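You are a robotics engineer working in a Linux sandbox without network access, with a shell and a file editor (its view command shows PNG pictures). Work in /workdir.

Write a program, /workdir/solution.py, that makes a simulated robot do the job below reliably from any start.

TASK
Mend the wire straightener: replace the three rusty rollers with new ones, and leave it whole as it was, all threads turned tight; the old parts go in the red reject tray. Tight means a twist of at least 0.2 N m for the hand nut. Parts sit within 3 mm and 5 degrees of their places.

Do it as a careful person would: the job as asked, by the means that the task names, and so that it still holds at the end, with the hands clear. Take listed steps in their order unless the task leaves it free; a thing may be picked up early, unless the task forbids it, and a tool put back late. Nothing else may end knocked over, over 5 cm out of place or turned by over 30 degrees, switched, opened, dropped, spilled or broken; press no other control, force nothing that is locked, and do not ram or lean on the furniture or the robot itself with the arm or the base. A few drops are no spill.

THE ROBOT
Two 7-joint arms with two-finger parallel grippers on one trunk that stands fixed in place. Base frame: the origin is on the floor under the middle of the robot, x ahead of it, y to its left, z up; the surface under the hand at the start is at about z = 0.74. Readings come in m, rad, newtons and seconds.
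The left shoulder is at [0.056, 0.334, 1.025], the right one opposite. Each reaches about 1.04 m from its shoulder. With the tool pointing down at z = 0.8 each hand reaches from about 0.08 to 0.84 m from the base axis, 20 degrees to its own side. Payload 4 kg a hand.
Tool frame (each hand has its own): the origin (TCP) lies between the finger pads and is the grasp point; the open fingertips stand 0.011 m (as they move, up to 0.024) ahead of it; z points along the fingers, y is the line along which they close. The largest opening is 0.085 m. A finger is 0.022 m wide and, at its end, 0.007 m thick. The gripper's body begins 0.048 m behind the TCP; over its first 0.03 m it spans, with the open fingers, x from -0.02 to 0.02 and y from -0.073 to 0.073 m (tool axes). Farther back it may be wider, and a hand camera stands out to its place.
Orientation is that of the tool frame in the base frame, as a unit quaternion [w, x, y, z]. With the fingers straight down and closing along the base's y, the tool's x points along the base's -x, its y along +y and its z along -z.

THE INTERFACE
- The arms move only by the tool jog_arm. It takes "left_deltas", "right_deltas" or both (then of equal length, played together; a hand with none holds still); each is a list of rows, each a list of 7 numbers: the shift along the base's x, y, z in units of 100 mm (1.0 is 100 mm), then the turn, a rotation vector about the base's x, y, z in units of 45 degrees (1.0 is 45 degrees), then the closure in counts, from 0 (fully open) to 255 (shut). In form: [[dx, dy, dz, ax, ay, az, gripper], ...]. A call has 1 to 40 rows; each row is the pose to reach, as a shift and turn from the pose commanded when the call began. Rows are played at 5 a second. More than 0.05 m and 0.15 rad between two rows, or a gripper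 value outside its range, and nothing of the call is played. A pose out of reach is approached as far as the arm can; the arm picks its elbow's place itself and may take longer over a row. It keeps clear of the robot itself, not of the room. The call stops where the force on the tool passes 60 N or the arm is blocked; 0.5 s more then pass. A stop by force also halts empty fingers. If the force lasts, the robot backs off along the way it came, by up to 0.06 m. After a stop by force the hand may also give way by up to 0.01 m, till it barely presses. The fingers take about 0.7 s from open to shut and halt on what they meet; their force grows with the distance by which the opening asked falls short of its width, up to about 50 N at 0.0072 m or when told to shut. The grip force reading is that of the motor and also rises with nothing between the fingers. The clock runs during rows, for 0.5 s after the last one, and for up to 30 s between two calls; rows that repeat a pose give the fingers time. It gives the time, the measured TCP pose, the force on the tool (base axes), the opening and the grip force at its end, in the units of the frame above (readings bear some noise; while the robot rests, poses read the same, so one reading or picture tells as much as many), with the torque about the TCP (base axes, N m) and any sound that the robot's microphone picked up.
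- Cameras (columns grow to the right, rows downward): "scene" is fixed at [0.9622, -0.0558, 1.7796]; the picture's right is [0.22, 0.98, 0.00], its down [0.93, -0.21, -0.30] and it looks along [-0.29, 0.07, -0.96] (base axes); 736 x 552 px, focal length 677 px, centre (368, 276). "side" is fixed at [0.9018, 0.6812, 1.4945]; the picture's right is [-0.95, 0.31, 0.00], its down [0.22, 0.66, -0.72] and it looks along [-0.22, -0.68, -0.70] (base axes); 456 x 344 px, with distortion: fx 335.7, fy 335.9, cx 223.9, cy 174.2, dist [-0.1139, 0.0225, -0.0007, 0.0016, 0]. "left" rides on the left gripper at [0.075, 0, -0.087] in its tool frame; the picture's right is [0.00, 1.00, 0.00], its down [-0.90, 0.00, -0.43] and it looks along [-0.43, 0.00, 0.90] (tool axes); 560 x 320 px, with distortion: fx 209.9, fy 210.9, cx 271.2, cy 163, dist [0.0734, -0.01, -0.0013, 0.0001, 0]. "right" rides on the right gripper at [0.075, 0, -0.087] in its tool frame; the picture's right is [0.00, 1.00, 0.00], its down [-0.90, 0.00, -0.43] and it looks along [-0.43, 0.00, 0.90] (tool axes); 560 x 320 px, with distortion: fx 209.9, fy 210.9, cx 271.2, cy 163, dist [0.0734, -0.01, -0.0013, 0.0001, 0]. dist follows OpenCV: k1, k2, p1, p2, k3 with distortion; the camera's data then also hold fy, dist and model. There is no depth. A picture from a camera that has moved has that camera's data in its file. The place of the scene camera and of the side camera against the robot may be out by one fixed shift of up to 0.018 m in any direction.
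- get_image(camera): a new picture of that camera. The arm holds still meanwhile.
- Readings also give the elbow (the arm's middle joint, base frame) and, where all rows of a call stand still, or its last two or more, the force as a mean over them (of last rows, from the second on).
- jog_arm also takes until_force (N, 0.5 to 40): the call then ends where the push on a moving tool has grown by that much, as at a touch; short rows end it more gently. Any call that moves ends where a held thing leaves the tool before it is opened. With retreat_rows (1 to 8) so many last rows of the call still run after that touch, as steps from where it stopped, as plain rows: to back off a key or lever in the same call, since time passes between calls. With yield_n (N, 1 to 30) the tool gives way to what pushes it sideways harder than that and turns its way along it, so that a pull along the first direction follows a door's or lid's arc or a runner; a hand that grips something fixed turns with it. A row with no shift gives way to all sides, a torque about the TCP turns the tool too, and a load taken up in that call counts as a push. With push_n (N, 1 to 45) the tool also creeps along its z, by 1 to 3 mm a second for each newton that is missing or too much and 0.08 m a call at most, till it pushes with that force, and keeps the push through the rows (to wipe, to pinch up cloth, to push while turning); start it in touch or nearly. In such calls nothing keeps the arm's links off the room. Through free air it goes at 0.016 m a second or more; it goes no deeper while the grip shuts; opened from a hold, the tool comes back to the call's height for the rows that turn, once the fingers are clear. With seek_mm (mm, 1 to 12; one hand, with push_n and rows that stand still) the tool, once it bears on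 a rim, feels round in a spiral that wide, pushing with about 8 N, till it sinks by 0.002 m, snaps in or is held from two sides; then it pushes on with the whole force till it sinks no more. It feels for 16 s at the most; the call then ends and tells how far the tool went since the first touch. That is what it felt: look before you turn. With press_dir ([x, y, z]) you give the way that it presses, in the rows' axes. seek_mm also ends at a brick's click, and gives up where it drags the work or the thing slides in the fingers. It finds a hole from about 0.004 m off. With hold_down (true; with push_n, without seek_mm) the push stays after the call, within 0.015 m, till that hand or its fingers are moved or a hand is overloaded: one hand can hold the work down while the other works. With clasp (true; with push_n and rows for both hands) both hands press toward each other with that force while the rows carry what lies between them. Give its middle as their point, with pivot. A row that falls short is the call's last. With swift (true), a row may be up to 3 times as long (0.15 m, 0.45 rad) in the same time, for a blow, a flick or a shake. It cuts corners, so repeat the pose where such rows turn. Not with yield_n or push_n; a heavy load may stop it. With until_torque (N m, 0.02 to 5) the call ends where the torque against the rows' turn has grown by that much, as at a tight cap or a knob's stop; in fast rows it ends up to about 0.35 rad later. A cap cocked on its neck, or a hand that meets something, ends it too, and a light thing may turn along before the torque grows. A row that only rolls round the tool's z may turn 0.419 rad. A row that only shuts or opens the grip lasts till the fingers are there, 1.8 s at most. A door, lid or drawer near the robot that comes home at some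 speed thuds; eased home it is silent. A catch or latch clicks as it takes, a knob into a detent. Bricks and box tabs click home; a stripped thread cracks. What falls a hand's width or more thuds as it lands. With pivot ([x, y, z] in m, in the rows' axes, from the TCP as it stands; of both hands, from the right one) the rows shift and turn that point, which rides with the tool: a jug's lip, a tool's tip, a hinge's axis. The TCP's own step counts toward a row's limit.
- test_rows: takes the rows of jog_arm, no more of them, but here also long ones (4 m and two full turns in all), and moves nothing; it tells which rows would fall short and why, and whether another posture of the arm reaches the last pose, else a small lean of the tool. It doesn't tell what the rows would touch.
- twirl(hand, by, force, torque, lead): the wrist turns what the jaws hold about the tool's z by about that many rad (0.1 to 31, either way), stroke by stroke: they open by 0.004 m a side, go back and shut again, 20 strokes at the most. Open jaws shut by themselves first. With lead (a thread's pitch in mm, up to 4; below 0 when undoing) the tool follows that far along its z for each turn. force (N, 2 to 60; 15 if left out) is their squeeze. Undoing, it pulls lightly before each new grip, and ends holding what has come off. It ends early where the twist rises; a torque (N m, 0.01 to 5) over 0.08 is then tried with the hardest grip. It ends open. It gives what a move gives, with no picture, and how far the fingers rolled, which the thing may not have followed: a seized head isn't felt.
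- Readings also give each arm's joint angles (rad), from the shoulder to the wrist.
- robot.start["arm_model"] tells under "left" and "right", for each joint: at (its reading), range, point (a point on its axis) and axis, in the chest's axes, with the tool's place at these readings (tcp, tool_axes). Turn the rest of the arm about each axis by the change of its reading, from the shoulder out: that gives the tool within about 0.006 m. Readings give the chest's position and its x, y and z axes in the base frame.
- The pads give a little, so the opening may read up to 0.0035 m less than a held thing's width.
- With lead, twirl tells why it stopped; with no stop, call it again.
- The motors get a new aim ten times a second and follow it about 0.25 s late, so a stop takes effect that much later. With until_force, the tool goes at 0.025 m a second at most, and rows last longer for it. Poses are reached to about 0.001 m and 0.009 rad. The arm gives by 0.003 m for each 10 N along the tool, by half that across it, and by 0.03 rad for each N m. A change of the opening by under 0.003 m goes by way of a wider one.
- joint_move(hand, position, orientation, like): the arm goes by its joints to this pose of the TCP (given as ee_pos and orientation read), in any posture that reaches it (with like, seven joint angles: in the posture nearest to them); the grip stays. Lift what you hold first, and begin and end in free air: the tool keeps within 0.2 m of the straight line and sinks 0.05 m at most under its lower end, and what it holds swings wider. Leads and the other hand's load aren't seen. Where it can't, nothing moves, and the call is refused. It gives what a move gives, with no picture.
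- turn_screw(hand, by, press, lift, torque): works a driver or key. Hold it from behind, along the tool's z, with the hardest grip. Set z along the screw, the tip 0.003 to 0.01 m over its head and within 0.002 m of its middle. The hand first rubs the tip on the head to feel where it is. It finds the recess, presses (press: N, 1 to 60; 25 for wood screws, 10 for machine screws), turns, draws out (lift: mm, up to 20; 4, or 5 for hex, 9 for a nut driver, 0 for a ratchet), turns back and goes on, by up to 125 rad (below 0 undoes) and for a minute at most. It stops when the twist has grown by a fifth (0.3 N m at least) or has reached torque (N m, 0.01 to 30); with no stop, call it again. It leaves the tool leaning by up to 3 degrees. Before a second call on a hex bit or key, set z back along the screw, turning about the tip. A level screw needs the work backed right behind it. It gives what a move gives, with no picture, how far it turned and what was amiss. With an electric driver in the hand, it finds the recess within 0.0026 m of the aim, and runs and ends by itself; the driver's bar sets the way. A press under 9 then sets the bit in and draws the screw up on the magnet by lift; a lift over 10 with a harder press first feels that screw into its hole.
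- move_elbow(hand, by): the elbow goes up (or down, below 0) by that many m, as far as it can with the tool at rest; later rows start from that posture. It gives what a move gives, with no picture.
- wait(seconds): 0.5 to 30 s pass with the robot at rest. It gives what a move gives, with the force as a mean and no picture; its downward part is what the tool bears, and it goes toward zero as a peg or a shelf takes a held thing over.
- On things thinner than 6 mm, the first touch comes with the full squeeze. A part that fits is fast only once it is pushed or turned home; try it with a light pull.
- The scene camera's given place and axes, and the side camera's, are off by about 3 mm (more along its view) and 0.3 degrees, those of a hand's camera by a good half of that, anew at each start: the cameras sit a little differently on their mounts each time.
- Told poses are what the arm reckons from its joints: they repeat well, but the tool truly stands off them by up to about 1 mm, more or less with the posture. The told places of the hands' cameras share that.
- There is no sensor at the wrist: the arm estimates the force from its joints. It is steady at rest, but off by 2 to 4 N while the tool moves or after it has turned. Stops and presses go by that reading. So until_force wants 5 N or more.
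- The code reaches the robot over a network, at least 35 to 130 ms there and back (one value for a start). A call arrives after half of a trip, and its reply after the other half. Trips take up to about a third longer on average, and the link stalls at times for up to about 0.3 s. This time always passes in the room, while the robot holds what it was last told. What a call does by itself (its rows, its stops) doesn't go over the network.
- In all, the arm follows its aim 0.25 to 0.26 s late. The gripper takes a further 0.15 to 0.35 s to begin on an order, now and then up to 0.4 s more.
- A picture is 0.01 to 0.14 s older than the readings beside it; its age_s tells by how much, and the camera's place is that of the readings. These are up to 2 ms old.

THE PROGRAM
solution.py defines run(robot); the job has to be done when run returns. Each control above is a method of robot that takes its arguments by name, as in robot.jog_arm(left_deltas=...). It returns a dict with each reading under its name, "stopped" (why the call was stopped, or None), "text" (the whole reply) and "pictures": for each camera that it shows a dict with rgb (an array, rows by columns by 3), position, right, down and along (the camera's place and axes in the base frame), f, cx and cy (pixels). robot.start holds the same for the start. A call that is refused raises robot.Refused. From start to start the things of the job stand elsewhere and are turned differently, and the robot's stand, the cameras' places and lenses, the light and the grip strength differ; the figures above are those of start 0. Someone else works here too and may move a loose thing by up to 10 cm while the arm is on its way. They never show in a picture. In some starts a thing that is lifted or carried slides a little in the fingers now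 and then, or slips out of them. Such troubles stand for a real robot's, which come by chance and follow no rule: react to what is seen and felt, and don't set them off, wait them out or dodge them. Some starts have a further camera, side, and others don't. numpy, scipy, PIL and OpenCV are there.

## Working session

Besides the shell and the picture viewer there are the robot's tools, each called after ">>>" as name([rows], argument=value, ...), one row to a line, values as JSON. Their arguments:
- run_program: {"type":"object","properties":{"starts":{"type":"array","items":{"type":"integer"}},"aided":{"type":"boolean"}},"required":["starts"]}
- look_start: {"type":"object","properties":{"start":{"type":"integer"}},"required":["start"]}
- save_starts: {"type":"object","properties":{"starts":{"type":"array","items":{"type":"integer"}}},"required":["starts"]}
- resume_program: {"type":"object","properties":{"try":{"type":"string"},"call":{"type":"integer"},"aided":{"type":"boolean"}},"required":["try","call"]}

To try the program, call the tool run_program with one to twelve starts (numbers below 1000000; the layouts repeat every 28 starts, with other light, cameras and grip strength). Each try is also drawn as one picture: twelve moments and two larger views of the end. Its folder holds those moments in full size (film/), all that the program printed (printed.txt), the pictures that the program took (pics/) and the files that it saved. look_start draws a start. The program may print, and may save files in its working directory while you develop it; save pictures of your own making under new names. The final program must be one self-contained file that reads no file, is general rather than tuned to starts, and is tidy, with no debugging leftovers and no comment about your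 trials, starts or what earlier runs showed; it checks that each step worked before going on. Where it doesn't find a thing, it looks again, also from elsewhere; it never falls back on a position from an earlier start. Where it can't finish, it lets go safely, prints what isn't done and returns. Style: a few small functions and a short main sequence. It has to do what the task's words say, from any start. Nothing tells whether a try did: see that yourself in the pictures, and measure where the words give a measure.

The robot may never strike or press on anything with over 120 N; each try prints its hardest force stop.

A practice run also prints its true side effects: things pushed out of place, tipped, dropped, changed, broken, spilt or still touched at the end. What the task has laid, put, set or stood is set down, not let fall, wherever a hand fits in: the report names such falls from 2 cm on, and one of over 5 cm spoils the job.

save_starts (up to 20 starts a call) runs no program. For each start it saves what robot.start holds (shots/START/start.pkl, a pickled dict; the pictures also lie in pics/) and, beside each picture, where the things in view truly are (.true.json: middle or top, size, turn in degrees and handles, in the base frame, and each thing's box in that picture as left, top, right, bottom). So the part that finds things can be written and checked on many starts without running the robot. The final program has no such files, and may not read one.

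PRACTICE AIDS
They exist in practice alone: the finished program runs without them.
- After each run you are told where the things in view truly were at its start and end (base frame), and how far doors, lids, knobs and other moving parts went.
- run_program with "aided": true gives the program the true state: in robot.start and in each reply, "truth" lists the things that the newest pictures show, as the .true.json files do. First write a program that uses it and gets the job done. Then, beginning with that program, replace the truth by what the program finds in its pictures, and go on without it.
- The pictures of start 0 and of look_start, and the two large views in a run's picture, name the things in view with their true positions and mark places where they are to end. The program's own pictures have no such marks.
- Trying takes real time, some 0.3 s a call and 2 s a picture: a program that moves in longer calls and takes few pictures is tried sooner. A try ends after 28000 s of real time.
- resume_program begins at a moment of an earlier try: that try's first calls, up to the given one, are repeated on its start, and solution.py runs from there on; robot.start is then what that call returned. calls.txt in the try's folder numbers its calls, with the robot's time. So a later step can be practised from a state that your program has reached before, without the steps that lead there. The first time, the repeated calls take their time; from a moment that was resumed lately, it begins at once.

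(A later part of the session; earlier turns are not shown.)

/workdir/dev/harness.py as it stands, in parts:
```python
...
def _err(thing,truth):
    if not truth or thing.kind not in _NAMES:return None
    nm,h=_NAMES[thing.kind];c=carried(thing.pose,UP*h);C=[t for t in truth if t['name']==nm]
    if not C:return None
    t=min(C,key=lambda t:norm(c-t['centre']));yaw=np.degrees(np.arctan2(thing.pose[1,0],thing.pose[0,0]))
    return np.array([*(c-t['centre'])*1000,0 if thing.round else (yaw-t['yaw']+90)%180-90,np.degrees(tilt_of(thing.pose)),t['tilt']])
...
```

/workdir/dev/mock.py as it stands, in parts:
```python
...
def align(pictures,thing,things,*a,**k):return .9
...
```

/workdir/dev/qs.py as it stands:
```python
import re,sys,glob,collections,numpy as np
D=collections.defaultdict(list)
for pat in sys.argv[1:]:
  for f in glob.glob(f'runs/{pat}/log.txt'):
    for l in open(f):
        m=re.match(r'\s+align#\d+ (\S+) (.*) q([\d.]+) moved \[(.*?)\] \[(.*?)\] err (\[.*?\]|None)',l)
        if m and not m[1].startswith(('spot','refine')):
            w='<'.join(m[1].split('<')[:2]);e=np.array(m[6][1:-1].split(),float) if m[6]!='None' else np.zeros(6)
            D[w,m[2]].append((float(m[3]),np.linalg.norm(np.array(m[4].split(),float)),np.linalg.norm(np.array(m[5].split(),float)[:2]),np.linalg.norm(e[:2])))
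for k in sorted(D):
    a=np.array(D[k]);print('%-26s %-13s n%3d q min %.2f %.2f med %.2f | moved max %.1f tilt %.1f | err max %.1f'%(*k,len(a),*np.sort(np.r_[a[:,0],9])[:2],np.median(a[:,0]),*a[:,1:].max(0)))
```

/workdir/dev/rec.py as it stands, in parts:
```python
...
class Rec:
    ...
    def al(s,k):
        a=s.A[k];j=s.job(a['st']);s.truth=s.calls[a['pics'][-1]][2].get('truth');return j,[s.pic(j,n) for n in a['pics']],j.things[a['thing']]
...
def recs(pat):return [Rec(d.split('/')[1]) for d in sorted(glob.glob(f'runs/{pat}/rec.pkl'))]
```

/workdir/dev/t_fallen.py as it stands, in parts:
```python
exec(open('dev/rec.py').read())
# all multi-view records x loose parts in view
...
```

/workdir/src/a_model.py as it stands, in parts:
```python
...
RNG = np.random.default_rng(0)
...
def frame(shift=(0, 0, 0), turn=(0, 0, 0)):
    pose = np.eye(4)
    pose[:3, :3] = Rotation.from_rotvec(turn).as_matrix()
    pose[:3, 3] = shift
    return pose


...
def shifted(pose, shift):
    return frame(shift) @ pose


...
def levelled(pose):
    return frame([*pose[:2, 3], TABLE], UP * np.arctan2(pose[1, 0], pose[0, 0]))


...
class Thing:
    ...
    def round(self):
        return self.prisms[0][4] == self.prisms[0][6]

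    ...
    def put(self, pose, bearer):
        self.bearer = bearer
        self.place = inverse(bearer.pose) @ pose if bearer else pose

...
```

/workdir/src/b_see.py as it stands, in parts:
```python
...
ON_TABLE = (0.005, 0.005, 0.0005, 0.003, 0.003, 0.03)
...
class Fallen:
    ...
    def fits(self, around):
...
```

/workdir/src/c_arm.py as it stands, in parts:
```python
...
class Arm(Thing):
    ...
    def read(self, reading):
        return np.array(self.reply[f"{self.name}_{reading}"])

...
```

>>> run_program(starts=[56,75,61,76,68,77,71,73], aided=true)

```text
start 56: the program ran to its end; ended at 1184 s after 550 calls; force stops 0; side effects: none; picture: runs/015_start56/film.png
truly, at the start (base frame, m): straightener body middle [0.706, 0.093, 0.775], turned 127.0 degrees; grooved roller middle [0.746, 0.007, 0.773], turned 127.0 degrees; grooved roller middle [0.875, -0.223, 0.749], turned 128.0 degrees; grooved roller middle [0.69, -0.338, 0.749], turned -117.0 degrees; grooved roller middle [0.722, 0.106, 0.773], turned 127.0 degrees; grooved roller middle [0.671, 0.106, 0.773], turned 127.0 degrees; grooved roller middle [0.684, 0.155, 0.773], turned 127.0 degrees; grooved roller middle [0.599, -0.119, 0.749], turned 29.0 degrees; long keeper bar middle [0.69, 0.081, 0.788], turned 127.0 degrees; short keeper bar middle [0.722, 0.106, 0.788], turned 127.0 degrees; roller guard middle [0.706, 0.093, 0.809], turned 127.0 degrees; hand nut middle [0.793, -0.022, 0.808], turned 127.0 degrees; hand nut middle [0.618, 0.209, 0.808], turned 127.0 degrees; rusty roller middle [0.759, 0.056, 0.773], turned 127.0 degrees; rusty roller middle [0.708, 0.057, 0.773], turned 127.0 degrees; rusty roller middle [0.634, 0.156, 0.773], turned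 127.0 degrees
truly, at the end (base frame, m): straightener body middle [0.706, 0.093, 0.775], turned 127.0 degrees; grooved roller middle [0.746, 0.007, 0.773], turned 127.0 degrees; grooved roller middle [0.634, 0.156, 0.773], turned 103.0 degrees; grooved roller middle [0.708, 0.057, 0.773], turned -83.0 degrees; grooved roller middle [0.722, 0.105, 0.773], turned 127.0 degrees; grooved roller middle [0.671, 0.106, 0.773], turned 126.0 degrees; grooved roller middle [0.684, 0.155, 0.773], turned 127.0 degrees; grooved roller middle [0.759, 0.056, 0.773], turned -5.0 degrees; long keeper bar middle [0.69, 0.081, 0.788], turned 127.0 degrees; short keeper bar middle [0.722, 0.105, 0.788], turned 127.0 degrees; roller guard middle [0.706, 0.092, 0.809], turned 127.0 degrees; hand nut middle [0.793, -0.022, 0.808], turned 127.0 degrees; hand nut middle [0.618, 0.209, 0.808], turned -30.0 degrees; rusty roller middle [0.737, 0.35, 0.753], turned -160.0 degrees; rusty roller middle [0.621, 0.349, 0.753], turned 91.0 degrees; rusty roller middle [0.677, 0.348, 0.753], turned 139.0 degrees
The rollers are replaced and the straightener is whole and tight.

start 75: the program ran to its end; ended at 1172 s after 518 calls; force stops 0; side effects: none; picture: runs/015_start75/film.png
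truly, at the start (base frame, m): straightener body middle [0.668, -0.02, 0.775], turned 142.0 degrees; grooved roller middle [0.729, -0.093, 0.773], turned 142.0 degrees; grooved roller middle [0.494, -0.278, 0.749], turned 180.0 degrees; grooved roller middle [0.597, -0.211, 0.749], turned 126.0 degrees; grooved roller middle [0.68, -0.004, 0.773], turned 142.0 degrees; grooved roller middle [0.631, -0.017, 0.773], turned 142.0 degrees; grooved roller middle [0.631, 0.034, 0.773], turned 142.0 degrees; grooved roller middle [0.881, -0.342, 0.749], turned -139.0 degrees; long keeper bar middle [0.655, -0.036, 0.788], turned 142.0 degrees; short keeper bar middle [0.68, -0.004, 0.788], turned 142.0 degrees; roller guard middle [0.667, -0.02, 0.809], turned 142.0 degrees; hand nut middle [0.782, -0.109, 0.808], turned 142.0 degrees; hand nut middle [0.553, 0.069, 0.808], turned 142.0 degrees; rusty roller middle [0.729, -0.042, 0.773], turned 142.0 degrees; rusty roller middle [0.68, -0.055, 0.773], turned 142.0 degrees; rusty roller middle [0.582, 0.021, 0.773], turned 142.0 degrees
truly, at the end (base frame, m): straightener body middle [0.667, -0.02, 0.775], turned 142.0 degrees; grooved roller middle [0.729, -0.093, 0.773], turned 142.0 degrees; grooved roller middle [0.728, -0.042, 0.773], turned -107.0 degrees; grooved roller middle [0.68, -0.055, 0.773], turned 162.0 degrees; grooved roller middle [0.68, -0.004, 0.773], turned 142.0 degrees; grooved roller middle [0.63, -0.017, 0.773], turned 142.0 degrees; grooved roller middle [0.631, 0.034, 0.773], turned 142.0 degrees; grooved roller middle [0.581, 0.021, 0.773], turned -144.0 degrees; long keeper bar middle [0.655, -0.036, 0.788], turned 142.0 degrees; short keeper bar middle [0.679, -0.004, 0.788], turned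 142.0 degrees; roller guard middle [0.667, -0.02, 0.809], turned 142.0 degrees; hand nut middle [0.782, -0.109, 0.808], turned 54.0 degrees; hand nut middle [0.553, 0.069, 0.808], turned 2.0 degrees; rusty roller middle [0.687, 0.199, 0.753], turned -171.0 degrees; rusty roller middle [0.571, 0.201, 0.753], turned 130.0 degrees; rusty roller middle [0.626, 0.2, 0.753], turned 160.0 degrees
The rollers are replaced and the straightener is whole and tight.

start 61: the program ran to its end; ended at 1150 s after 495 calls; force stops 0; side effects: none; picture: runs/015_start61/film.png
truly, at the start (base frame, m): straightener body middle [0.654, 0.001, 0.775], turned 56.0 degrees; grooved roller middle [0.585, -0.065, 0.773], turned 56.0 degrees; grooved roller middle [0.495, -0.248, 0.749], turned 76.0 degrees; grooved roller middle [0.704, -0.322, 0.749], turned -60.0 degrees; grooved roller middle [0.67, -0.01, 0.773], turned 56.0 degrees; grooved roller middle [0.654, 0.038, 0.773], turned 56.0 degrees; grooved roller middle [0.705, 0.041, 0.773], turned 56.0 degrees; grooved roller middle [0.917, -0.268, 0.749], turned 35.0 degrees; long keeper bar middle [0.637, 0.012, 0.788], turned 56.0 degrees; short keeper bar middle [0.67, -0.01, 0.788], turned 56.0 degrees; roller guard middle [0.653, 0.001, 0.809], turned 56.0 degrees; hand nut middle [0.572, -0.119, 0.808], turned 56.0 degrees; hand nut middle [0.735, 0.121, 0.808], turned 56.0 degrees; rusty roller middle [0.635, -0.062, 0.773], turned 56.0 degrees; rusty roller middle [0.62, -0.014, 0.773], turned 56.0 degrees; rusty roller middle [0.689, 0.089, 0.773], turned 56.0 degrees
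truly, at the end (base frame, m): straightener body middle [0.653, 0.001, 0.775], turned 56.0 degrees; grooved roller middle [0.584, -0.065, 0.773], turned 56.0 degrees; grooved roller middle [0.635, -0.061, 0.773], turned 92.0 degrees; grooved roller middle [0.62, -0.014, 0.773], turned -93.0 degrees; grooved roller middle [0.67, -0.01, 0.773], turned 56.0 degrees; grooved roller middle [0.655, 0.038, 0.773], turned 56.0 degrees; grooved roller middle [0.705, 0.041, 0.773], turned 56.0 degrees; grooved roller middle [0.689, 0.089, 0.773], turned 110.0 degrees; long keeper bar middle [0.637, 0.012, 0.788], turned 56.0 degrees; short keeper bar middle [0.67, -0.01, 0.788], turned 56.0 degrees; roller guard middle [0.653, 0.001, 0.809], turned 56.0 degrees; hand nut middle [0.572, -0.119, 0.808], turned -77.0 degrees; hand nut middle [0.735, 0.121, 0.808], turned 22.0 degrees; rusty roller middle [0.677, 0.269, 0.753], turned 57.0 degrees; rusty roller middle [0.572, 0.316, 0.753], turned 87.0 degrees; rusty roller middle [0.626, 0.29, 0.753], turned 136.0 degrees
The rollers are replaced and the straightener is whole and tight.

start 76: the program ran to its end; ended at 967 s after 445 calls; force stops 0; side effects: none; picture: runs/015_start76/film.png
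truly, at the start (base frame, m): straightener body middle [0.692, 0.053, 0.775], turned -92.0 degrees; grooved roller middle [0.716, 0.145, 0.773], turned -92.0 degrees; grooved roller middle [1.017, 0.303, 0.749], turned 55.0 degrees; grooved roller middle [0.597, 0.264, 0.749], turned 173.0 degrees; grooved roller middle [0.672, 0.053, 0.773], turned -92.0 degrees; grooved roller middle [0.71, 0.021, 0.773], turned -92.0 degrees; grooved roller middle [0.669, -0.008, 0.773], turned -92.0 degrees; grooved roller middle [0.803, 0.196, 0.749], turned -18.0 degrees; long keeper bar middle [0.712, 0.052, 0.788], turned -92.0 degrees; short keeper bar middle [0.672, 0.053, 0.788], turned -92.0 degrees; roller guard middle [0.692, 0.053, 0.809], turned -92.0 degrees; hand nut middle [0.698, 0.198, 0.808], turned -92.0 degrees; hand nut middle [0.685, -0.092, 0.808], turned -92.0 degrees; rusty roller middle [0.674, 0.115, 0.773], turned -93.0 degrees; rusty roller middle [0.713, 0.083, 0.773], turned -92.0 degrees; rusty roller middle [0.708, -0.041, 0.773], turned -92.0 degrees
truly, at the end (base frame, m): straightener body middle [0.692, 0.053, 0.775], turned -92.0 degrees; grooved roller middle [0.716, 0.145, 0.773], turned -92.0 degrees; grooved roller middle [0.708, -0.041, 0.773], turned 25.0 degrees; grooved roller middle [0.712, 0.083, 0.773], turned -149.0 degrees; grooved roller middle [0.672, 0.053, 0.773], turned -93.0 degrees; grooved roller middle [0.71, 0.021, 0.773], turned -92.0 degrees; grooved roller middle [0.669, -0.009, 0.773], turned -92.0 degrees; grooved roller middle [0.674, 0.115, 0.773], turned -10.0 degrees; long keeper bar middle [0.711, 0.052, 0.788], turned -92.0 degrees; short keeper bar middle [0.672, 0.053, 0.788], turned -92.0 degrees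; roller guard middle [0.691, 0.052, 0.809], turned -93.0 degrees; hand nut middle [0.698, 0.197, 0.808], turned 158.0 degrees; hand nut middle [0.685, -0.092, 0.808], turned 148.0 degrees; rusty roller middle [0.759, -0.25, 0.753], turned -80.0 degrees; rusty roller middle [0.875, -0.25, 0.753], turned -121.0 degrees; rusty roller middle [0.817, -0.25, 0.753], turned -35.0 degrees
The rollers are replaced and the straightener is whole and tight.

start 68: the program ran to its end; ended at 1092 s after 478 calls; force stops 0; side effects: none; picture: runs/015_start68/film.png
truly, at the start (base frame, m): straightener body middle [0.66, -0.006, 0.775], turned 70.0 degrees; grooved roller middle [0.608, -0.086, 0.773], turned 70.0 degrees; grooved roller middle [0.852, -0.185, 0.749], turned -4.0 degrees; grooved roller middle [0.547, -0.377, 0.749], turned 138.0 degrees; grooved roller middle [0.678, -0.013, 0.773], turned 69.0 degrees; grooved roller middle [0.652, 0.03, 0.773], turned 70.0 degrees; grooved roller middle [0.7, 0.045, 0.773], turned 70.0 degrees; grooved roller middle [0.629, -0.272, 0.757], turned 156.0 degrees; long keeper bar middle [0.641, 0.001, 0.788], turned 70.0 degrees; short keeper bar middle [0.678, -0.013, 0.788], turned 70.0 degrees; roller guard middle [0.66, -0.006, 0.809], turned 70.0 degrees; hand nut middle [0.609, -0.142, 0.808], turned 70.0 degrees; hand nut middle [0.71, 0.13, 0.808], turned 70.0 degrees; rusty roller middle [0.657, -0.071, 0.773], turned 69.0 degrees; rusty roller middle [0.63, -0.028, 0.773], turned 70.0 degrees; rusty roller middle [0.673, 0.088, 0.773], turned 70.0 degrees
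truly, at the end (base frame, m): straightener body middle [0.66, -0.006, 0.775], turned 70.0 degrees; grooved roller middle [0.608, -0.086, 0.773], turned 69.0 degrees; grooved roller middle [0.673, 0.088, 0.773], turned 73.0 degrees; grooved roller middle [0.656, -0.071, 0.773], turned 156.0 degrees; grooved roller middle [0.678, -0.013, 0.773], turned 69.0 degrees; grooved roller middle [0.652, 0.03, 0.773], turned 70.0 degrees; grooved roller middle [0.7, 0.045, 0.773], turned 69.0 degrees; grooved roller middle [0.63, -0.028, 0.773], turned 127.0 degrees; long keeper bar middle [0.64, 0.002, 0.788], turned 70.0 degrees; short keeper bar middle [0.679, -0.012, 0.788], turned 70.0 degrees; roller guard middle [0.659, -0.006, 0.809], turned 69.0 degrees; hand nut middle [0.609, -0.142, 0.808], turned -46.0 degrees; hand nut middle [0.71, 0.13, 0.808], turned -73.0 degrees; rusty roller middle [0.788, 0.25, 0.753], turned 45.0 degrees; rusty roller middle [0.672, 0.249, 0.753], turned 80.0 degrees; rusty roller middle [0.734, 0.251, 0.753], turned 129.0 degrees
The rollers are replaced and the straightener is whole and tight.

start 77: the program ran to its end; ended at 1094 s after 470 calls; force stops 0; side effects: none; picture: runs/015_start77/film.png
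truly, at the start (base frame, m): straightener body middle [0.625, -0.097, 0.775], turned 110.0 degrees; grooved roller middle [0.637, -0.191, 0.773], turned 110.0 degrees; grooved roller middle [0.518, -0.357, 0.749], turned 11.0 degrees; grooved roller middle [0.603, -0.409, 0.755], turned -122.0 degrees; grooved roller middle [0.644, -0.09, 0.773], turned 110.0 degrees; grooved roller middle [0.595, -0.074, 0.773], turned 110.0 degrees; grooved roller middle [0.623, -0.031, 0.773], turned 110.0 degrees; grooved roller middle [0.904, -0.319, 0.749], turned -114.0 degrees; long keeper bar middle [0.606, -0.103, 0.788], turned 110.0 degrees; short keeper bar middle [0.644, -0.09, 0.788], turned 110.0 degrees; roller guard middle [0.625, -0.097, 0.809], turned 110.0 degrees; hand nut middle [0.673, -0.233, 0.808], turned 110.0 degrees; hand nut middle [0.576, 0.04, 0.808], turned 110.0 degrees; rusty roller middle [0.664, -0.148, 0.773], turned 110.0 degrees; rusty roller middle [0.616, -0.133, 0.773], turned 110.0 degrees; rusty roller middle [0.575, -0.016, 0.773], turned 110.0 degrees
truly, at the end (base frame, m): straightener body middle [0.625, -0.097, 0.775], turned 110.0 degrees; grooved roller middle [0.637, -0.191, 0.773], turned 110.0 degrees; grooved roller middle [0.664, -0.148, 0.773], turned 64.0 degrees; grooved roller middle [0.617, -0.132, 0.773], turned -26.0 degrees; grooved roller middle [0.644, -0.09, 0.773], turned 110.0 degrees; grooved roller middle [0.595, -0.074, 0.773], turned 111.0 degrees; grooved roller middle [0.623, -0.031, 0.773], turned 110.0 degrees; grooved roller middle [0.575, -0.015, 0.773], turned 9.0 degrees; long keeper bar middle [0.606, -0.103, 0.788], turned 110.0 degrees; short keeper bar middle [0.644, -0.089, 0.788],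 turned 109.0 degrees; roller guard middle [0.626, -0.096, 0.809], turned 110.0 degrees; hand nut middle [0.673, -0.233, 0.808], turned 0.0 degrees; hand nut middle [0.576, 0.04, 0.808], turned -38.0 degrees; rusty roller middle [0.738, 0.201, 0.753], turned -180.0 degrees; rusty roller middle [0.622, 0.2, 0.753], turned 80.0 degrees; rusty roller middle [0.677, 0.199, 0.753], turned 129.0 degrees
The rollers are replaced and the straightener is whole and tight.

start 71: the program ran to its end; ended at 80 s after 30 calls; force stops 0; side effects: none; picture: runs/015_start71/film.png
truly, at the start (base frame, m): straightener body middle [0.708, -0.063, 0.775], turned -90.0 degrees; grooved roller middle [0.728, 0.03, 0.773], turned -90.0 degrees; grooved roller middle [0.831, 0.108, 0.749], turned 146.0 degrees; grooved roller middle [0.616, 0.307, 0.749], turned -20.0 degrees; grooved roller middle [0.688, -0.063, 0.773], turned -90.0 degrees; grooved roller middle [0.728, -0.094, 0.773], turned -90.0 degrees; grooved roller middle [0.688, -0.125, 0.773], turned -90.0 degrees; grooved roller middle [0.817, -0.011, 0.749], turned 1.0 degrees; long keeper bar middle [0.728, -0.063, 0.788], turned -90.0 degrees; short keeper bar middle [0.688, -0.063, 0.788], turned -90.0 degrees; roller guard middle [0.708, -0.063, 0.809], turned -90.0 degrees; hand nut middle [0.708, 0.082, 0.808], turned -90.0 degrees; hand nut middle [0.707, -0.208, 0.808], turned -90.0 degrees; rusty roller middle [0.688, -0.001, 0.773], turned -90.0 degrees; rusty roller middle [0.728, -0.032, 0.773], turned -90.0 degrees; rusty roller middle [0.727, -0.156, 0.773], turned -90.0 degrees
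truly, at the end (base frame, m): straightener body middle [0.708, -0.063, 0.775], turned -90.0 degrees; grooved roller middle [0.728, 0.03, 0.773], turned -90.0 degrees; grooved roller middle [0.831, 0.108, 0.749], turned 146.0 degrees; grooved roller middle [0.616, 0.307, 0.749], turned -20.0 degrees; grooved roller middle [0.688, -0.063, 0.773], turned -90.0 degrees; grooved roller middle [0.728, -0.094, 0.773], turned -90.0 degrees; grooved roller middle [0.688, -0.125, 0.773], turned -90.0 degrees; grooved roller middle [0.817, -0.011, 0.749], turned 1.0 degrees; long keeper bar middle [0.728, -0.063, 0.788], turned -90.0 degrees; short keeper bar middle [0.688, -0.063, 0.788], turned -90.0 degrees; roller guard middle [0.708, -0.063, 0.809], turned -90.0 degrees; hand nut middle [0.708, 0.082, 0.808], turned -90.0 degrees; hand nut middle [0.707, -0.208, 0.808], turned -90.0 degrees; rusty roller middle [0.688, -0.001, 0.773], turned -90.0 degrees; rusty roller middle [0.728, -0.032, 0.773], turned -90.0 degrees; rusty roller middle [0.727, -0.156, 0.773], turned -90.0 degrees
Stopped: cannot make out the straightener from near. Not done: survey, take_apart, swap_rollers, put_together, go_home

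start 73: the program ran to its end; ended at 1016 s after 444 calls; force stops 0; side effects: none; picture: runs/015_start73/film.png
truly, at the start (base frame, m): straightener body middle [0.555, -0.033, 0.775], turned 86.0 degrees; grooved roller middle [0.529, -0.124, 0.773], turned 86.0 degrees; grooved roller middle [0.708, -0.365, 0.749], turned -32.0 degrees; grooved roller middle [0.499, -0.285, 0.749], turned -177.0 degrees; grooved roller middle [0.575, -0.034, 0.773], turned 86.0 degrees; grooved roller middle [0.537, -0.001, 0.773], turned 86.0 degrees; grooved roller middle [0.579, 0.028, 0.773], turned 86.0 degrees; grooved roller middle [0.631, -0.271, 0.759], turned -28.0 degrees; long keeper bar middle [0.535, -0.032, 0.788], turned 86.0 degrees; short keeper bar middle [0.575, -0.034, 0.788], turned 86.0 degrees; roller guard middle [0.555, -0.033, 0.809], turned 86.0 degrees; hand nut middle [0.546, -0.178, 0.808], turned 86.0 degrees; hand nut middle [0.564, 0.112, 0.808], turned 86.0 degrees; rusty roller middle [0.571, -0.096, 0.773], turned 86.0 degrees; rusty roller middle [0.533, -0.063, 0.773], turned 86.0 degrees; rusty roller middle [0.541, 0.061, 0.773], turned 86.0 degrees
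truly, at the end (base frame, m): straightener body middle [0.555, -0.033, 0.775], turned 86.0 degrees; grooved roller middle [0.529, -0.125, 0.773], turned 86.0 degrees; grooved roller middle [0.534, -0.062, 0.773], turned -35.0 degrees; grooved roller middle [0.571, -0.096, 0.773], turned -158.0 degrees; grooved roller middle [0.575, -0.034, 0.773], turned 86.0 degrees; grooved roller middle [0.537, 0.0, 0.773], turned 86.0 degrees; grooved roller middle [0.579, 0.028, 0.773], turned 86.0 degrees; grooved roller middle [0.541, 0.061, 0.773], turned 89.0 degrees; long keeper bar middle [0.535, -0.031, 0.788], turned 86.0 degrees; short keeper bar middle [0.575, -0.033, 0.788], turned 87.0 degrees; roller guard middle [0.555, -0.032, 0.809], turned 86.0 degrees; hand nut middle [0.546, -0.178, 0.808], turned -36.0 degrees; hand nut middle [0.564, 0.112, 0.808], turned -32.0 degrees; rusty roller middle [0.688, 0.3, 0.753], turned -169.0 degrees; rusty roller middle [0.571, 0.3, 0.753], turned 90.0 degrees; rusty roller middle [0.627, 0.3, 0.753], turned 139.0 degrees
The rollers are replaced and the straightener is whole and tight.
```

```bash
cd /workdir; cut -c1-210 runs/015_start71/log.txt | head -60; grep -n RETRY runs/015_*/log.txt | cut -c1-200;  python3 dev/qs.py '015_*'
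```

```text
1 t2 r1 L rise<unfold<<module> n2  [ 426.1  172.2 1120.3] w85.3 F [ 1.3 -0.1  0.8] Tz 0.04 
2 t3 r2 R rise<unfold<<module> n2  [ 459.  -291.  1120.4] w85.3 F [ 0.8 -1.7 -1. ] Tz -0.06 
3 t7 r6 L unfold<<module> n0  [ 550.3  500.5 1099.9] w85.3 F [ 0.7  2.3 -1.2] Tz -0.18 
4 t12 r11 R unfold<<module> n0  [ 550.3 -500.5 1100.3] w85.3 F [ 2.4 -3.2  2.6] Tz 0.54 
5 t12 r13 S find<survey<<module> PIC
    align#0 spot<spot<find body q0.55 moved [-3.   1.2  0.1] [-0.1 -0.1  0.3] err [-5.8 12.9  0.6 -0.6  0.1  0. ] cpu 0.5
    align#1 spot<spot<find body q0.84 moved [ 3.3 -1.4  0.2] [0.  0.1 0.3] err [-5.9 12.5  0.7 -0.6  0.1  0. ] cpu 0.5
    align#2 spot<spot<find body q0.54 moved [14.2  1.3  0.5] [-0.  -0.1  0.3] err [-5.9 12.1  1.  -0.5  0.1  0. ] cpu 0.5
    align#3 spot<spot<find body q0.84 moved [-14.6  -1.5   0.5] [0.  0.1 0.2] err [-6.  12.4  1.  -0.6  0.1  0. ] cpu 0.5
    align#4 spot<spot<find body q0.64 moved [9.7 1.5 0.2] [-0.  -0.   0.3] err [-5.6 43.6  0.7 -0.6  0.1  0. ] cpu 0.5
    align#5 spot<spot<find body q0.44 moved [-5.7 -1.4  0.1] [0.1 0.  0.2] err [-5.5 39.6  0.6 -0.6  0.1  0. ] cpu 0.5
    spot body True [702.  -50.5 740.5] err [-6.  12.4  1.  -0.6  0.1  0. ]
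6 t12 r24 S find<survey<<module> PIC
    spot sheet True [ 916.6 -101.8  740. ] err None
7 t20 r28 L travel<photograph<calibrate n16  [675.8 -35.3 887. ] w85.3 F [-1.   2.4  0.3] Tz 0.02 
8 t20 r29 L photograph<calibrate<survey PIC
9 t24 r33 L travel<photograph<calibrate n16  [675.9 -35.  888. ] w85.3 F [-0.9  3.8 -0.3] Tz -0.05 
10 t24 r34 L photograph<calibrate<survey PIC
11 t28 r37 L travel<photograph<calibrate n16  [676.2 -35.8 887.3] w85.3 F [-1.3  3.   0.7] Tz -0.18 
12 t28 r38 L photograph<calibrate<survey PIC
    align#6 calibrate<survey<<module> body q0.48 moved [-1.5  6.6  0. ] [ 0.  -0.   0.3] err [ 0.6 13.8  1.  -0.3  0.1  0. ] cpu 1.6
    align#7 calibrate<survey<<module> body q0.53 moved [-2.9 -0.4 -0.1] [-0.2 -0.1 -0. ] err [ 0.4 16.7  0.9 -0.3  0.2  0. ] cpu 1.5 [ 1.6 -0.3 -1.9 -1.7 -2.7 -0.7]
13 t35 r49 L travel<go_home<find n16  [ 549.9  500.3 1100.1] w85.3 F [0.5 0.9 1.2] Tz -0.03 
14 t35 r50 S find<calibrate<survey PIC
    align#8 spot<spot<find body q0.85 moved [ 5.5 -1.3  0.2] [0.  0.1 0.1] err [-5.9 12.6  0.7 -0.6  0.1  0. ] cpu 0.5
    align#9 spot<spot<find body q0.55 moved [-5.2  1.1  0. ] [-0.1 -0.1  0.1] err [-5.8 12.9  0.5 -0.6  0.1  0. ] cpu 0.5
    align#10 spot<spot<find body q0.44 moved [-4.1 -1.2 -0.1] [ 0. -0.  0.] err [-5.5 40.2  0.4 -0.6  0.1  0. ] cpu 0.5
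    align#11 spot<spot<find body q0.63 moved [7.3 1.4 0.2] [-0.  -0.   0.1] err [-5.6 43.5  0.7 -0.6  0.   0. ] cpu 0.5
    align#12 spot<spot<find body q0.85 moved [-12.4  -1.4   0.5] [-0.   0.1  0.1] err [-5.9 12.4  1.  -0.6  0.1  0. ] cpu 0.5
    align#13 spot<spot<find body q0.54 moved [11.8  1.4  0.6] [ 0.  -0.2  0.1] err [-6.  11.9  1.1 -0.6  0.2  0. ] cpu 0.5
    spot body True [702.  -50.5 740.5] err [-5.9 12.4  1.  -0.6  0.1  0. ]
15 t42 r59 L travel<photograph<calibrate n16  [676.3 -35.6 887.2] w85.3 F [1.1 1.8 0.5] Tz 0.02 
16 t42 r61 L photograph<calibrate<survey PIC
17 t46 r64 L travel<photograph<calibrate n16  [676.4 -34.8 887.3] w85.3 F [ 0.   3.9 -0.2] Tz -0.23 
18 t46 r65 L photograph<calibrate<survey PIC
19 t50 r68 L travel<photograph<calibrate n16  [676.8 -35.3 887.7] w85.3 F [1.  2.9 0.6] Tz -0.17 
20 t50 r69 L photograph<calibrate<survey PIC
    align#14 calibrate<survey<<module> body q0.47 moved [-7.2  7.1  0. ] [-0.  -0.   0.4] err [ 1.2 19.6  1.  -0.2  0.1  0. ] cpu 1.5
    align#15 calibrate<survey<<module> body q0.52 moved [-1.6 -1.  -0.1] [-0.3  0.1  0.1] err [ 0.4 21.1  0.9 -0.2  0.3  0. ] cpu 1.4 [ 1.3 -0.4 -2.1 -1.6 -0.3 -0.1]
21 t58 r77 L travel<go_home<find n16  [ 549.4  500.  1100.3] w85.3 F [0.3 3.  0.1] Tz -0.36 
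22 t58 r79 S find<calibrate<survey PIC
    align#16 spot<spot<find body q0.84 moved [ 5.2 -1.4  0.3] [ 0.   0.1 -0. ] err [-5.9 12.5  0.8 -0.6  0.1  0. ] cpu 0.5
    align#17 spot<spot<find body q0.55 moved [-5.   1.2  0.1] [-0.1 -0.1 -0. ] err [-5.7 12.8  0.6 -0.6  0.1  0. ] cpu 0.5
    align#18 spot<spot<find body q0.43 moved [-3.6 -1.5  0.3] [-0.1  0.  -0.1] err [-5.8 39.4  0.8 -0.7  0.1  0. ] cpu 0.5
    align#19 spot<spot<find body q0.64 moved [7.7 1.3 0.2] [-0.  -0.1 -0. ] err [-5.6 43.5  0.7 -0.6  0.1  0. ] cpu 0.4
    align#20 spot<spot<find body q0.85 moved [-12.6  -1.4   0.5] [-0.   0.1 -0. ] err [-6.  12.4  1.  -0.6  0.1  0. ] cpu 0.4
    align#21 spot<spot<find body q0.53 moved [12.1  1.4  0.6] [ 0.  -0.2 -0. ] err [-5.9 11.9  1.1 -0.6  0.2  0. ] cpu 0.5
    spot body True [702.  -50.5 740.5] err [-6.  12.4  1.  -0.6  0.1  0. ]
23 t64 r88 L travel<photograph<calibrate n16  [675.9 -35.3 886.8] w85.3 F [-2.6  1.5 -1.6] Tz -0.10 
24 t64 r89 L photograph<calibrate<survey PIC
25 t68 r92 L travel<photograph<calibrate n16  [676.1 -35.  888.1] w85.3 F [-0.4  1.5 -0.9] Tz -0.07 
26 t68 r93 L photograph<calibrate<survey PIC
27 t72 r96 L travel<photograph<calibrate n16  [676.2 -34.7 887.6] w85.3 F [-1.1  3.9 -1.8] Tz -0.07 
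28 t72 r97 L photograph<calibrate<survey PIC
    align#22 calibrate<survey<<module> body q0.45 moved [-13.3   6.9   0. ] [ 0.  -0.   0.5] err [ 1.  25.6  1.  -0.1  0.1  0. ] cpu 1.4
    align#23 calibrate<survey<<module> body q0.44 moved [-2.1 -1.2 -0.1] [-0.  -0.2  0.5] err [-0.1 27.8  0.9  0.4  0.1  0. ] cpu 1.4 [ 0.2  1.  -1.   2.4 -1.4  1. ]
29 t80 r106 L travel<go_home<find n16  [ 549.8  500.5 1100.1] w85.3 F [-1.7  2.4 -0.8] Tz -0.14 
30 t80 r108 S find<calibrate<survey PIC
    align#24 spot<spot<find body q0.85 moved [ 5.6 -1.3  0.2] [0.  0.1 0.3] err [-5.9 12.6  0.7 -0.6  0.1  0. ] cpu 0.5
    align#25 spot<spot<find body q0.56 moved [-5.3  1.2  0. ] [-0.1 -0.1  0.3] err [-5.8 12.9  0.5 -0.6  0.1  0. ] cpu 0.4
runs/015_start68/log.txt:358:== RETRY STEP Slipped('a part slipped from the fingers')
calibrate<survey           body          n 36 q min 0.35 0.40 med 0.57 | moved max 15.0 tilt 0.4 | err max 62.3
let_go<refit               guard         n  7 q min 0.63 0.63 med 0.67 | moved max 1.6 tilt 0.8 | err max 2.1
let_go<refit               long bar      n  7 q min 0.83 0.84 med 0.87 | moved max 0.8 tilt 0.3 | err max 1.7
let_go<refit               roller        n 21 q min 0.84 0.87 med 0.92 | moved max 1.9 tilt 0.2 | err max 2.3
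let_go<refit               short bar     n  7 q min 0.81 0.86 med 0.88 | moved max 0.7 tilt 0.2 | err max 1.6
let_go<screw_on            nut           n 14 q min 0.70 0.73 med 0.86 | moved max 1.1 tilt 0.2 | err max 2.0
let_go<set_down            guard         n  7 q min 0.56 0.60 med 0.66 | moved max 1.2 tilt 0.2 | err max 1.6
let_go<set_down            long bar      n  7 q min 0.79 0.86 med 0.91 | moved max 1.2 tilt 0.2 | err max 1.3
let_go<set_down            nut           n 14 q min 0.75 0.76 med 0.84 | moved max 1.1 tilt 0.0 | err max 1.7
let_go<set_down            roller        n  2 q min 0.88 0.90 med 0.89 | moved max 1.8 tilt 0.0 | err max 1.0
let_go<set_down            rusty roller  n 21 q min 0.76 0.76 med 0.82 | moved max 1.8 tilt 0.1 | err max 2.6
let_go<set_down            short bar     n  7 q min 0.79 0.89 med 0.90 | moved max 1.8 tilt 0.0 | err max 1.2
look<let_go                body          n 56 q min 0.69 0.73 med 0.84 | moved max 1.4 tilt 0.6 | err max 2.5
look<reach_for             body          n 42 q min 0.77 0.78 med 0.86 | moved max 2.1 tilt 0.3 | err max 2.6
look<reach_for             guard         n  7 q min 0.61 0.61 med 0.68 | moved max 1.4 tilt 0.2 | err max 1.5
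look<reach_for             long bar      n  7 q min 0.77 0.79 med 0.91 | moved max 0.6 tilt 0.1 | err max 1.6
look<reach_for             nut           n 14 q min 0.75 0.76 med 0.84 | moved max 0.4 tilt 0.0 | err max 1.8
look<reach_for             roller        n 21 q min 0.82 0.82 med 0.87 | moved max 2.2 tilt 0.0 | err max 1.7
look<reach_for             short bar     n  7 q min 0.80 0.84 med 0.91 | moved max 0.8 tilt 0.1 | err max 1.2
look<rusty_rollers         body          n  7 q min 0.86 0.88 med 0.90 | moved max 1.0 tilt 0.1 | err max 2.0
look<set_down              tray          n 21 q min 0.68 0.68 med 0.75 | moved max 4.9 tilt 0.3 | err max 0.0
look<slide_on              body          n 59 q min 0.65 0.65 med 0.83 | moved max 2.7 tilt 0.4 | err max 2.8
look<unscrew               body          n 14 q min 0.70 0.74 med 0.78 | moved max 2.5 tilt 0.4 | err max 2.2
look_round<reach_for       board         n  3 q min 0.80 0.80 med 0.80 | moved max 1.0 tilt 0.1 | err max 0.0
look_round<reach_for       body          n  3 q min 0.76 0.76 med 0.76 | moved max 2.7 tilt 0.2 | err max 2.7
look_round<reach_for       roller        n  3 q min 0.78 0.81 med 0.81 | moved max 11.4 tilt 23.5 | err max 1.1
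set_down<lay_aside         guard         n  7 q min 0.59 0.60 med 0.61 | moved max 2.8 tilt 1.5 | err max 1.8
set_down<lay_aside         long bar      n  7 q min 0.86 0.88 med 0.89 | moved max 0.8 tilt 0.4 | err max 1.7
set_down<lay_aside         short bar     n  7 q min 0.87 0.87 med 0.89 | moved max 0.6 tilt 0.7 | err max 1.6
set_down<reject            rusty roller  n 21 q min 0.73 0.76 med 0.81 | moved max 2.5 tilt 1.2 | err max 2.4
set_down<take              roller        n  2 q min 0.84 0.84 med 0.84 | moved max 1.7 tilt 1.3 | err max 1.5
set_down<unscrew           nut           n 14 q min 0.70 0.72 med 0.89 | moved max 1.7 tilt 1.4 | err max 1.8
slide_on<refit             guard         n  7 q min 0.55 0.62 med 0.70 | moved max 1.3 tilt 1.1 | err max 2.2
slide_on<refit             long bar      n  7 q min 0.72 0.75 med 0.76 | moved max 3.6 tilt 1.4 | err max 1.4
slide_on<refit             roller        n 22 q min 0.77 0.77 med 0.84 | moved max 4.3 tilt 5.1 | err max 1.7
slide_on<refit             short bar     n  7 q min 0.75 0.76 med 0.79 | moved max 2.2 tilt 1.2 | err max 1.4
slide_on<start_thread      nut           n 16 q min 0.79 0.80 med 0.90 | moved max 1.4 tilt 1.0 | err max 2.9
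survey<                    body          n  7 q min 0.82 0.82 med 0.84 | moved max 0.0 tilt 0.0 | err max 0.6
```

```bash
cd /workdir && for d in runs/015_* runs/013_*; do echo -n "$d "; grep "align.* calibrate" $d/log.txt | sed 's/.* q\([0-9.]*\) .*err \[\([^]]*\)\].*/\1 \2/' | awk '{printf "q%s(%.0f,%.0f) ",$1,$2,$3}'; echo; done
cat > dev/t_cal.py <<'E'
exec(open('dev/rec.py').read())
def coarse(j,p):
    start=levelled(j.body.pose);fits=[]
    for sh in [(0,0)]+[(.015*np.cos(a),.015*np.sin(a)) for a in np.arange(6)*np.pi/3]:
        j.body.put(start@frame([*sh,0]),None);fits.append((align(p[1:2],j.body,j.things,ON_TABLE),j.body.pose))
    j.body.put(max(fits,key=lambda f:f[0])[1],None);return [f[0] for f in fits]
for R in recs(sys.argv[1]):
    k=[k for k,a in enumerate(R.A) if a['who'].startswith('calibrate')][0]
    for rep in range(3):
        j,p,t=R.al(k);e=_err(t,R.truth);a=RNG.uniform(0,6.3)
        t.put(shifted(t.pose,np.r_[-e[:2]/1000+RNG.uniform(.012,.024)*np.array([np.cos(a),np.sin(a)]),0]),None);e0=_err(t,R.truth)[:2]
        q=coarse(j,p);e1=_err(t,R.truth)[:2]
        t.put(levelled(t.pose),None)
        q2=align(p,t,j.things,ON_TABLE,[.002]*3+[.004]*3)
        print(R.name,e0.round(),np.array(q),e1.round(1),'q%.2f'%q2,_err(t,R.truth)[:3].round(1),flush=True)
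E
(python3 dev/t_cal.py '015_*' > v/c1.txt & python3 dev/t_cal.py '013_*' > v/c2.txt; wait); cat v/c1.txt v/c2.txt
```

```text
runs/015_start56 q0.58(-2,2) q0.81(-0,2) q0.56(0,-1) q0.80(0,-0) 
runs/015_start61 q0.35(32,53) q0.54(34,52) q0.44(-4,1) q0.82(-1,0) q0.42(-2,-2) q0.78(-0,-1) 
runs/015_start68 q0.48(-2,-2) q0.75(-2,-1) q0.40(-1,-1) q0.79(-0,-0) 
runs/015_start71 q0.48(1,14) q0.53(0,17) q0.47(1,20) q0.52(0,21) q0.45(1,26) q0.44(-0,28) 
runs/015_start73 q0.67(0,2) q0.79(0,1) q0.42(2,1) q0.76(0,-0) 
runs/015_start75 q0.52(1,0) q0.80(1,0) q0.45(-1,0) q0.76(-0,-0) 
runs/015_start76 q0.44(-1,-1) q0.77(-1,-1) q0.66(0,0) q0.73(-0,0) 
runs/015_start77 q0.58(-0,2) q0.77(-0,2) q0.47(0,0) q0.78(0,0) 
runs/013_start0 q0.50(1,1) q0.80(0,1) q0.63(0,-0) q0.77(0,-0) 
runs/013_start1 q0.66(-0,1) q0.76(-0,1) q0.53(1,2) q0.81(-0,-0) 
runs/013_start14 q0.64(0,0) q0.78(0,1) q0.78(-1,0) q0.80(-1,0) 
runs/013_start16 q0.55(0,-1) q0.79(0,-1) q0.49(-0,2) q0.76(1,1) 
runs/013_start2 q0.57(0,-1) q0.79(-0,-2) q0.50(0,-1) q0.78(-0,0) 
runs/013_start20 q0.55(0,-1) q0.74(0,-2) q0.56(1,2) q0.80(-0,0) 
runs/013_start22 q0.48(-1,-2) q0.77(-0,-2) q0.51(1,1) q0.77(-0,0) 
runs/013_start4 q0.61(-1,-0) q0.78(-1,-1) q0.56(-1,0) q0.79(0,-0) 
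015_start56 [-10. -12.] [0.84 0.84 0.35 0.34 0.47 0.51 0.84] [-2.7  1.9] q0.81 [-0.4  1.5  0.5]
015_start56 [-4. 18.] [0.51 0.47 0.51 0.84 0.84 0.27 0.27] [-2.8  1.9] q0.81 [-0.4  1.5  0.5]
015_start56 [-13. -15.] [0.35 0.37 0.28 0.26 0.33 0.5  0.84] [-2.7  1.9] q0.81 [-0.4  1.5  0.5]
015_start61 [-5. 19.] [0.56 0.44 0.28 0.3  0.84 0.84 0.43] [-5.2  0.4] q0.81 [-1.2  0.3  0.3]
015_start61 [  6. -21.] [0.28 0.31 0.84 0.46 0.31 0.3  0.29] [-5.2  0.4] q0.81 [-1.2  0.3  0.3]
015_start61 [-10.  12.] [0.84 0.47 0.27 0.34 0.84 0.84 0.47] [-5.2  0.4] q0.81 [-1.2  0.3  0.3]
015_start68 [ 6. 14.] [0.47 0.42 0.44 0.74 0.74 0.48 0.44] [-2.  -2.7] q0.75 [-1.9 -1.1  0.5]
015_start68 [14. -9.] [0.37 0.48 0.74 0.74 0.48 0.32 0.33] [-2.  -2.7] q0.75 [-1.9 -1.1  0.5]
015_start68 [-11.  11.] [0.74 0.37 0.32 0.32 0.74 0.74 0.47] [-1.9 -2.7] q0.75 [-1.9 -1.1  0.5]
015_start71 [17. -6.] [0.42 0.41 0.42 0.42 0.43 0.78 0.52] [0.3 1.5] q0.80 [0.7 0.1 0.4]
015_start71 [-15.   6.] [0.44 0.47 0.79 0.76 0.47 0.43 0.43] [0.3 1.5] q0.80 [0.7 0.1 0.4]
015_start71 [21. -9.] [0.42 0.42 0.42 0.42 0.41 0.77 0.5 ] [0.4 1.5] q0.79 [0.7 0.1 0.4]
015_start73 [ 3. 14.] [0.8  0.48 0.52 0.8  0.8  0.76 0.53] [-0.4  2. ] q0.80 [0.2 1.4 0.4]
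015_start73 [  6. -14.] [0.52 0.8  0.8  0.5  0.48 0.39 0.42] [-0.4  2. ] q0.80 [0.2 1.4 0.4]
015_start73 [14. 17.] [0.51 0.48 0.47 0.8  0.8  0.41 0.38] [-0.4  2. ] q0.80 [0.2 1.4 0.4]
015_start75 [15. -0.] [0.55 0.8  0.77 0.47 0.47 0.24 0.24] [0.5 0.4] q0.80 [0.7 0.  0.7]
015_start75 [10. 21.] [0.28 0.33 0.79 0.81 0.26 0.26 0.25] [0.6 0.3] q0.80 [0.7 0.  0.7]
015_start75 [15. 11.] [0.26 0.29 0.81 0.78 0.27 0.25 0.27] [0.6 0.3] q0.80 [0.7 0.  0.7]
015_start76 [-11.   6.] [0.67 0.56 0.65 0.37 0.41 0.29 0.28] [-1.6 -2.6] q0.77 [-1.2 -1.4  0.2]
015_start76 [-10. -14.] [0.52 0.35 0.42 0.65 0.66 0.29 0.27] [-1.6 -2.6] q0.76 [-1.2 -1.4  0.2]
015_start76 [ 4. 18.] [0.39 0.68 0.25 0.36 0.37 0.38 0.43] [-1.7 -2.3] q0.77 [-1.2 -1.3  0.2]
015_start77 [-20.   9.] [0.41 0.32 0.32 0.37 0.36 0.81 0.53] [-0.5  1.2] q0.77 [-0.   2.5  0.6]
015_start77 [-12. -12.] [0.32 0.82 0.38 0.33 0.49 0.53 0.82] [-0.5  1.2] q0.77 [-0.   2.5  0.6]
015_start77 [-15.  15.] [0.51 0.52 0.32 0.34 0.81 0.82 0.51] [-0.5  1.2] q0.77 [-0.   2.5  0.6]
013_start0 [-10. -12.] [0.83 0.46 0.36 0.31 0.45 0.83 0.83] [ 0.6 -0.2] q0.80 [0.4 1.4 0.8]
013_start0 [-4. 18.] [0.47 0.42 0.44 0.83 0.83 0.24 0.24] [ 0.6 -0.2] q0.80 [0.4 1.4 0.8]
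013_start0 [-13. -15.] [0.34 0.36 0.23 0.23 0.32 0.5  0.83] [ 0.6 -0.2] q0.80 [0.4 1.4 0.8]
013_start1 [-5. 19.] [0.47 0.44 0.45 0.78 0.77 0.3  0.44] [0.1 1.2] q0.76 [-0.4  0.9  0.5]
013_start1 [  6. -21.] [0.46 0.78 0.36 0.33 0.44 0.45 0.78] [0.1 1.2] q0.75 [-0.5  0.9  0.5]
013_start1 [-10.  12.] [0.78 0.45 0.35 0.66 0.78 0.77 0.45] [0.1 1.2] q0.76 [-0.4  0.9  0.6]
013_start14 [ 6. 14.] [0.5  0.49 0.48 0.78 0.78 0.4  0.39] [1.3 0.5] q0.78 [0.4 0.9 0.6]
013_start14 [14. -9.] [0.79 0.78 0.79 0.5  0.49 0.34 0.41] [1.3 0.5] q0.78 [0.4 0.9 0.6]
013_start14 [-11.  11.] [0.79 0.48 0.44 0.43 0.79 0.78 0.49] [1.3 0.5] q0.78 [0.4 0.9 0.6]
013_start16 [17. -6.] [0.81 0.49 0.81 0.8  0.47 0.26 0.3 ] [ 0.6 -2. ] q0.79 [ 0.3 -0.9  0.6]
013_start16 [-15.   6.] [0.37 0.48 0.28 0.28 0.29 0.81 0.47] [ 0.6 -2. ] q0.79 [ 0.3 -0.9  0.6]
013_start16 [21. -9.] [0.27 0.29 0.81 0.49 0.27 0.28 0.3 ] [ 0.6 -2. ] q0.79 [ 0.3 -0.9  0.6]
013_start2 [ 3. 14.] [0.49 0.44 0.45 0.8  0.8  0.27 0.27] [ 0.5 -0.6] q0.79 [-0.1 -1.5  0.4]
013_start2 [  6. -14.] [0.48 0.8  0.81 0.43 0.42 0.45 0.8 ] [ 0.5 -0.6] q0.79 [-0.1 -1.5  0.4]
013_start2 [14. 17.] [0.25 0.45 0.46 0.8  0.8  0.26 0.28] [ 0.5 -0.6] q0.79 [-0.1 -1.5  0.4]
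013_start20 [15. -0.] [0.63 0.65 0.32 0.32 0.33 0.61 0.63] [ 1.  -2.6] q0.74 [ 0.2 -1.7  0.7]
013_start20 [10. 21.] [0.43 0.61 0.35 0.31 0.42 0.41 0.44] [ 0.9 -1.4] q0.75 [ 0.2 -1.6  0.7]
013_start20 [15. 11.] [0.32 0.64 0.31 0.35 0.34 0.44 0.63] [ 1.  -1.9] q0.75 [ 0.2 -1.6  0.7]
013_start22 [-11.   6.] [0.48 0.46 0.47 0.81 0.81 0.81 0.49] [-1.8 -2.2] q0.77 [-0.5 -1.5  0.4]
013_start22 [-10. -14.] [0.31 0.8  0.32 0.33 0.28 0.81 0.81] [-1.8 -2.2] q0.77 [-0.5 -1.5  0.4]
013_start22 [ 4. 18.] [0.3  0.26 0.48 0.81 0.8  0.29 0.31] [-1.8 -2.2] q0.77 [-0.5 -1.5  0.4]
013_start4 [-20.   9.] [0.51 0.8  0.8  0.46 0.45 0.27 0.28] [-0.5  0.1] q0.78 [-1.1 -0.7  0.5]
013_start4 [-12. -12.] [0.28 0.48 0.8  0.8  0.8  0.24 0.26] [-0.5  0.1] q0.78 [-1.1 -0.7  0.5]
013_start4 [-15.  15.] [0.46 0.8  0.5  0.46 0.45 0.27 0.27] [-0.5  0.1] q0.78 [-1.1 -0.7  0.5]
```

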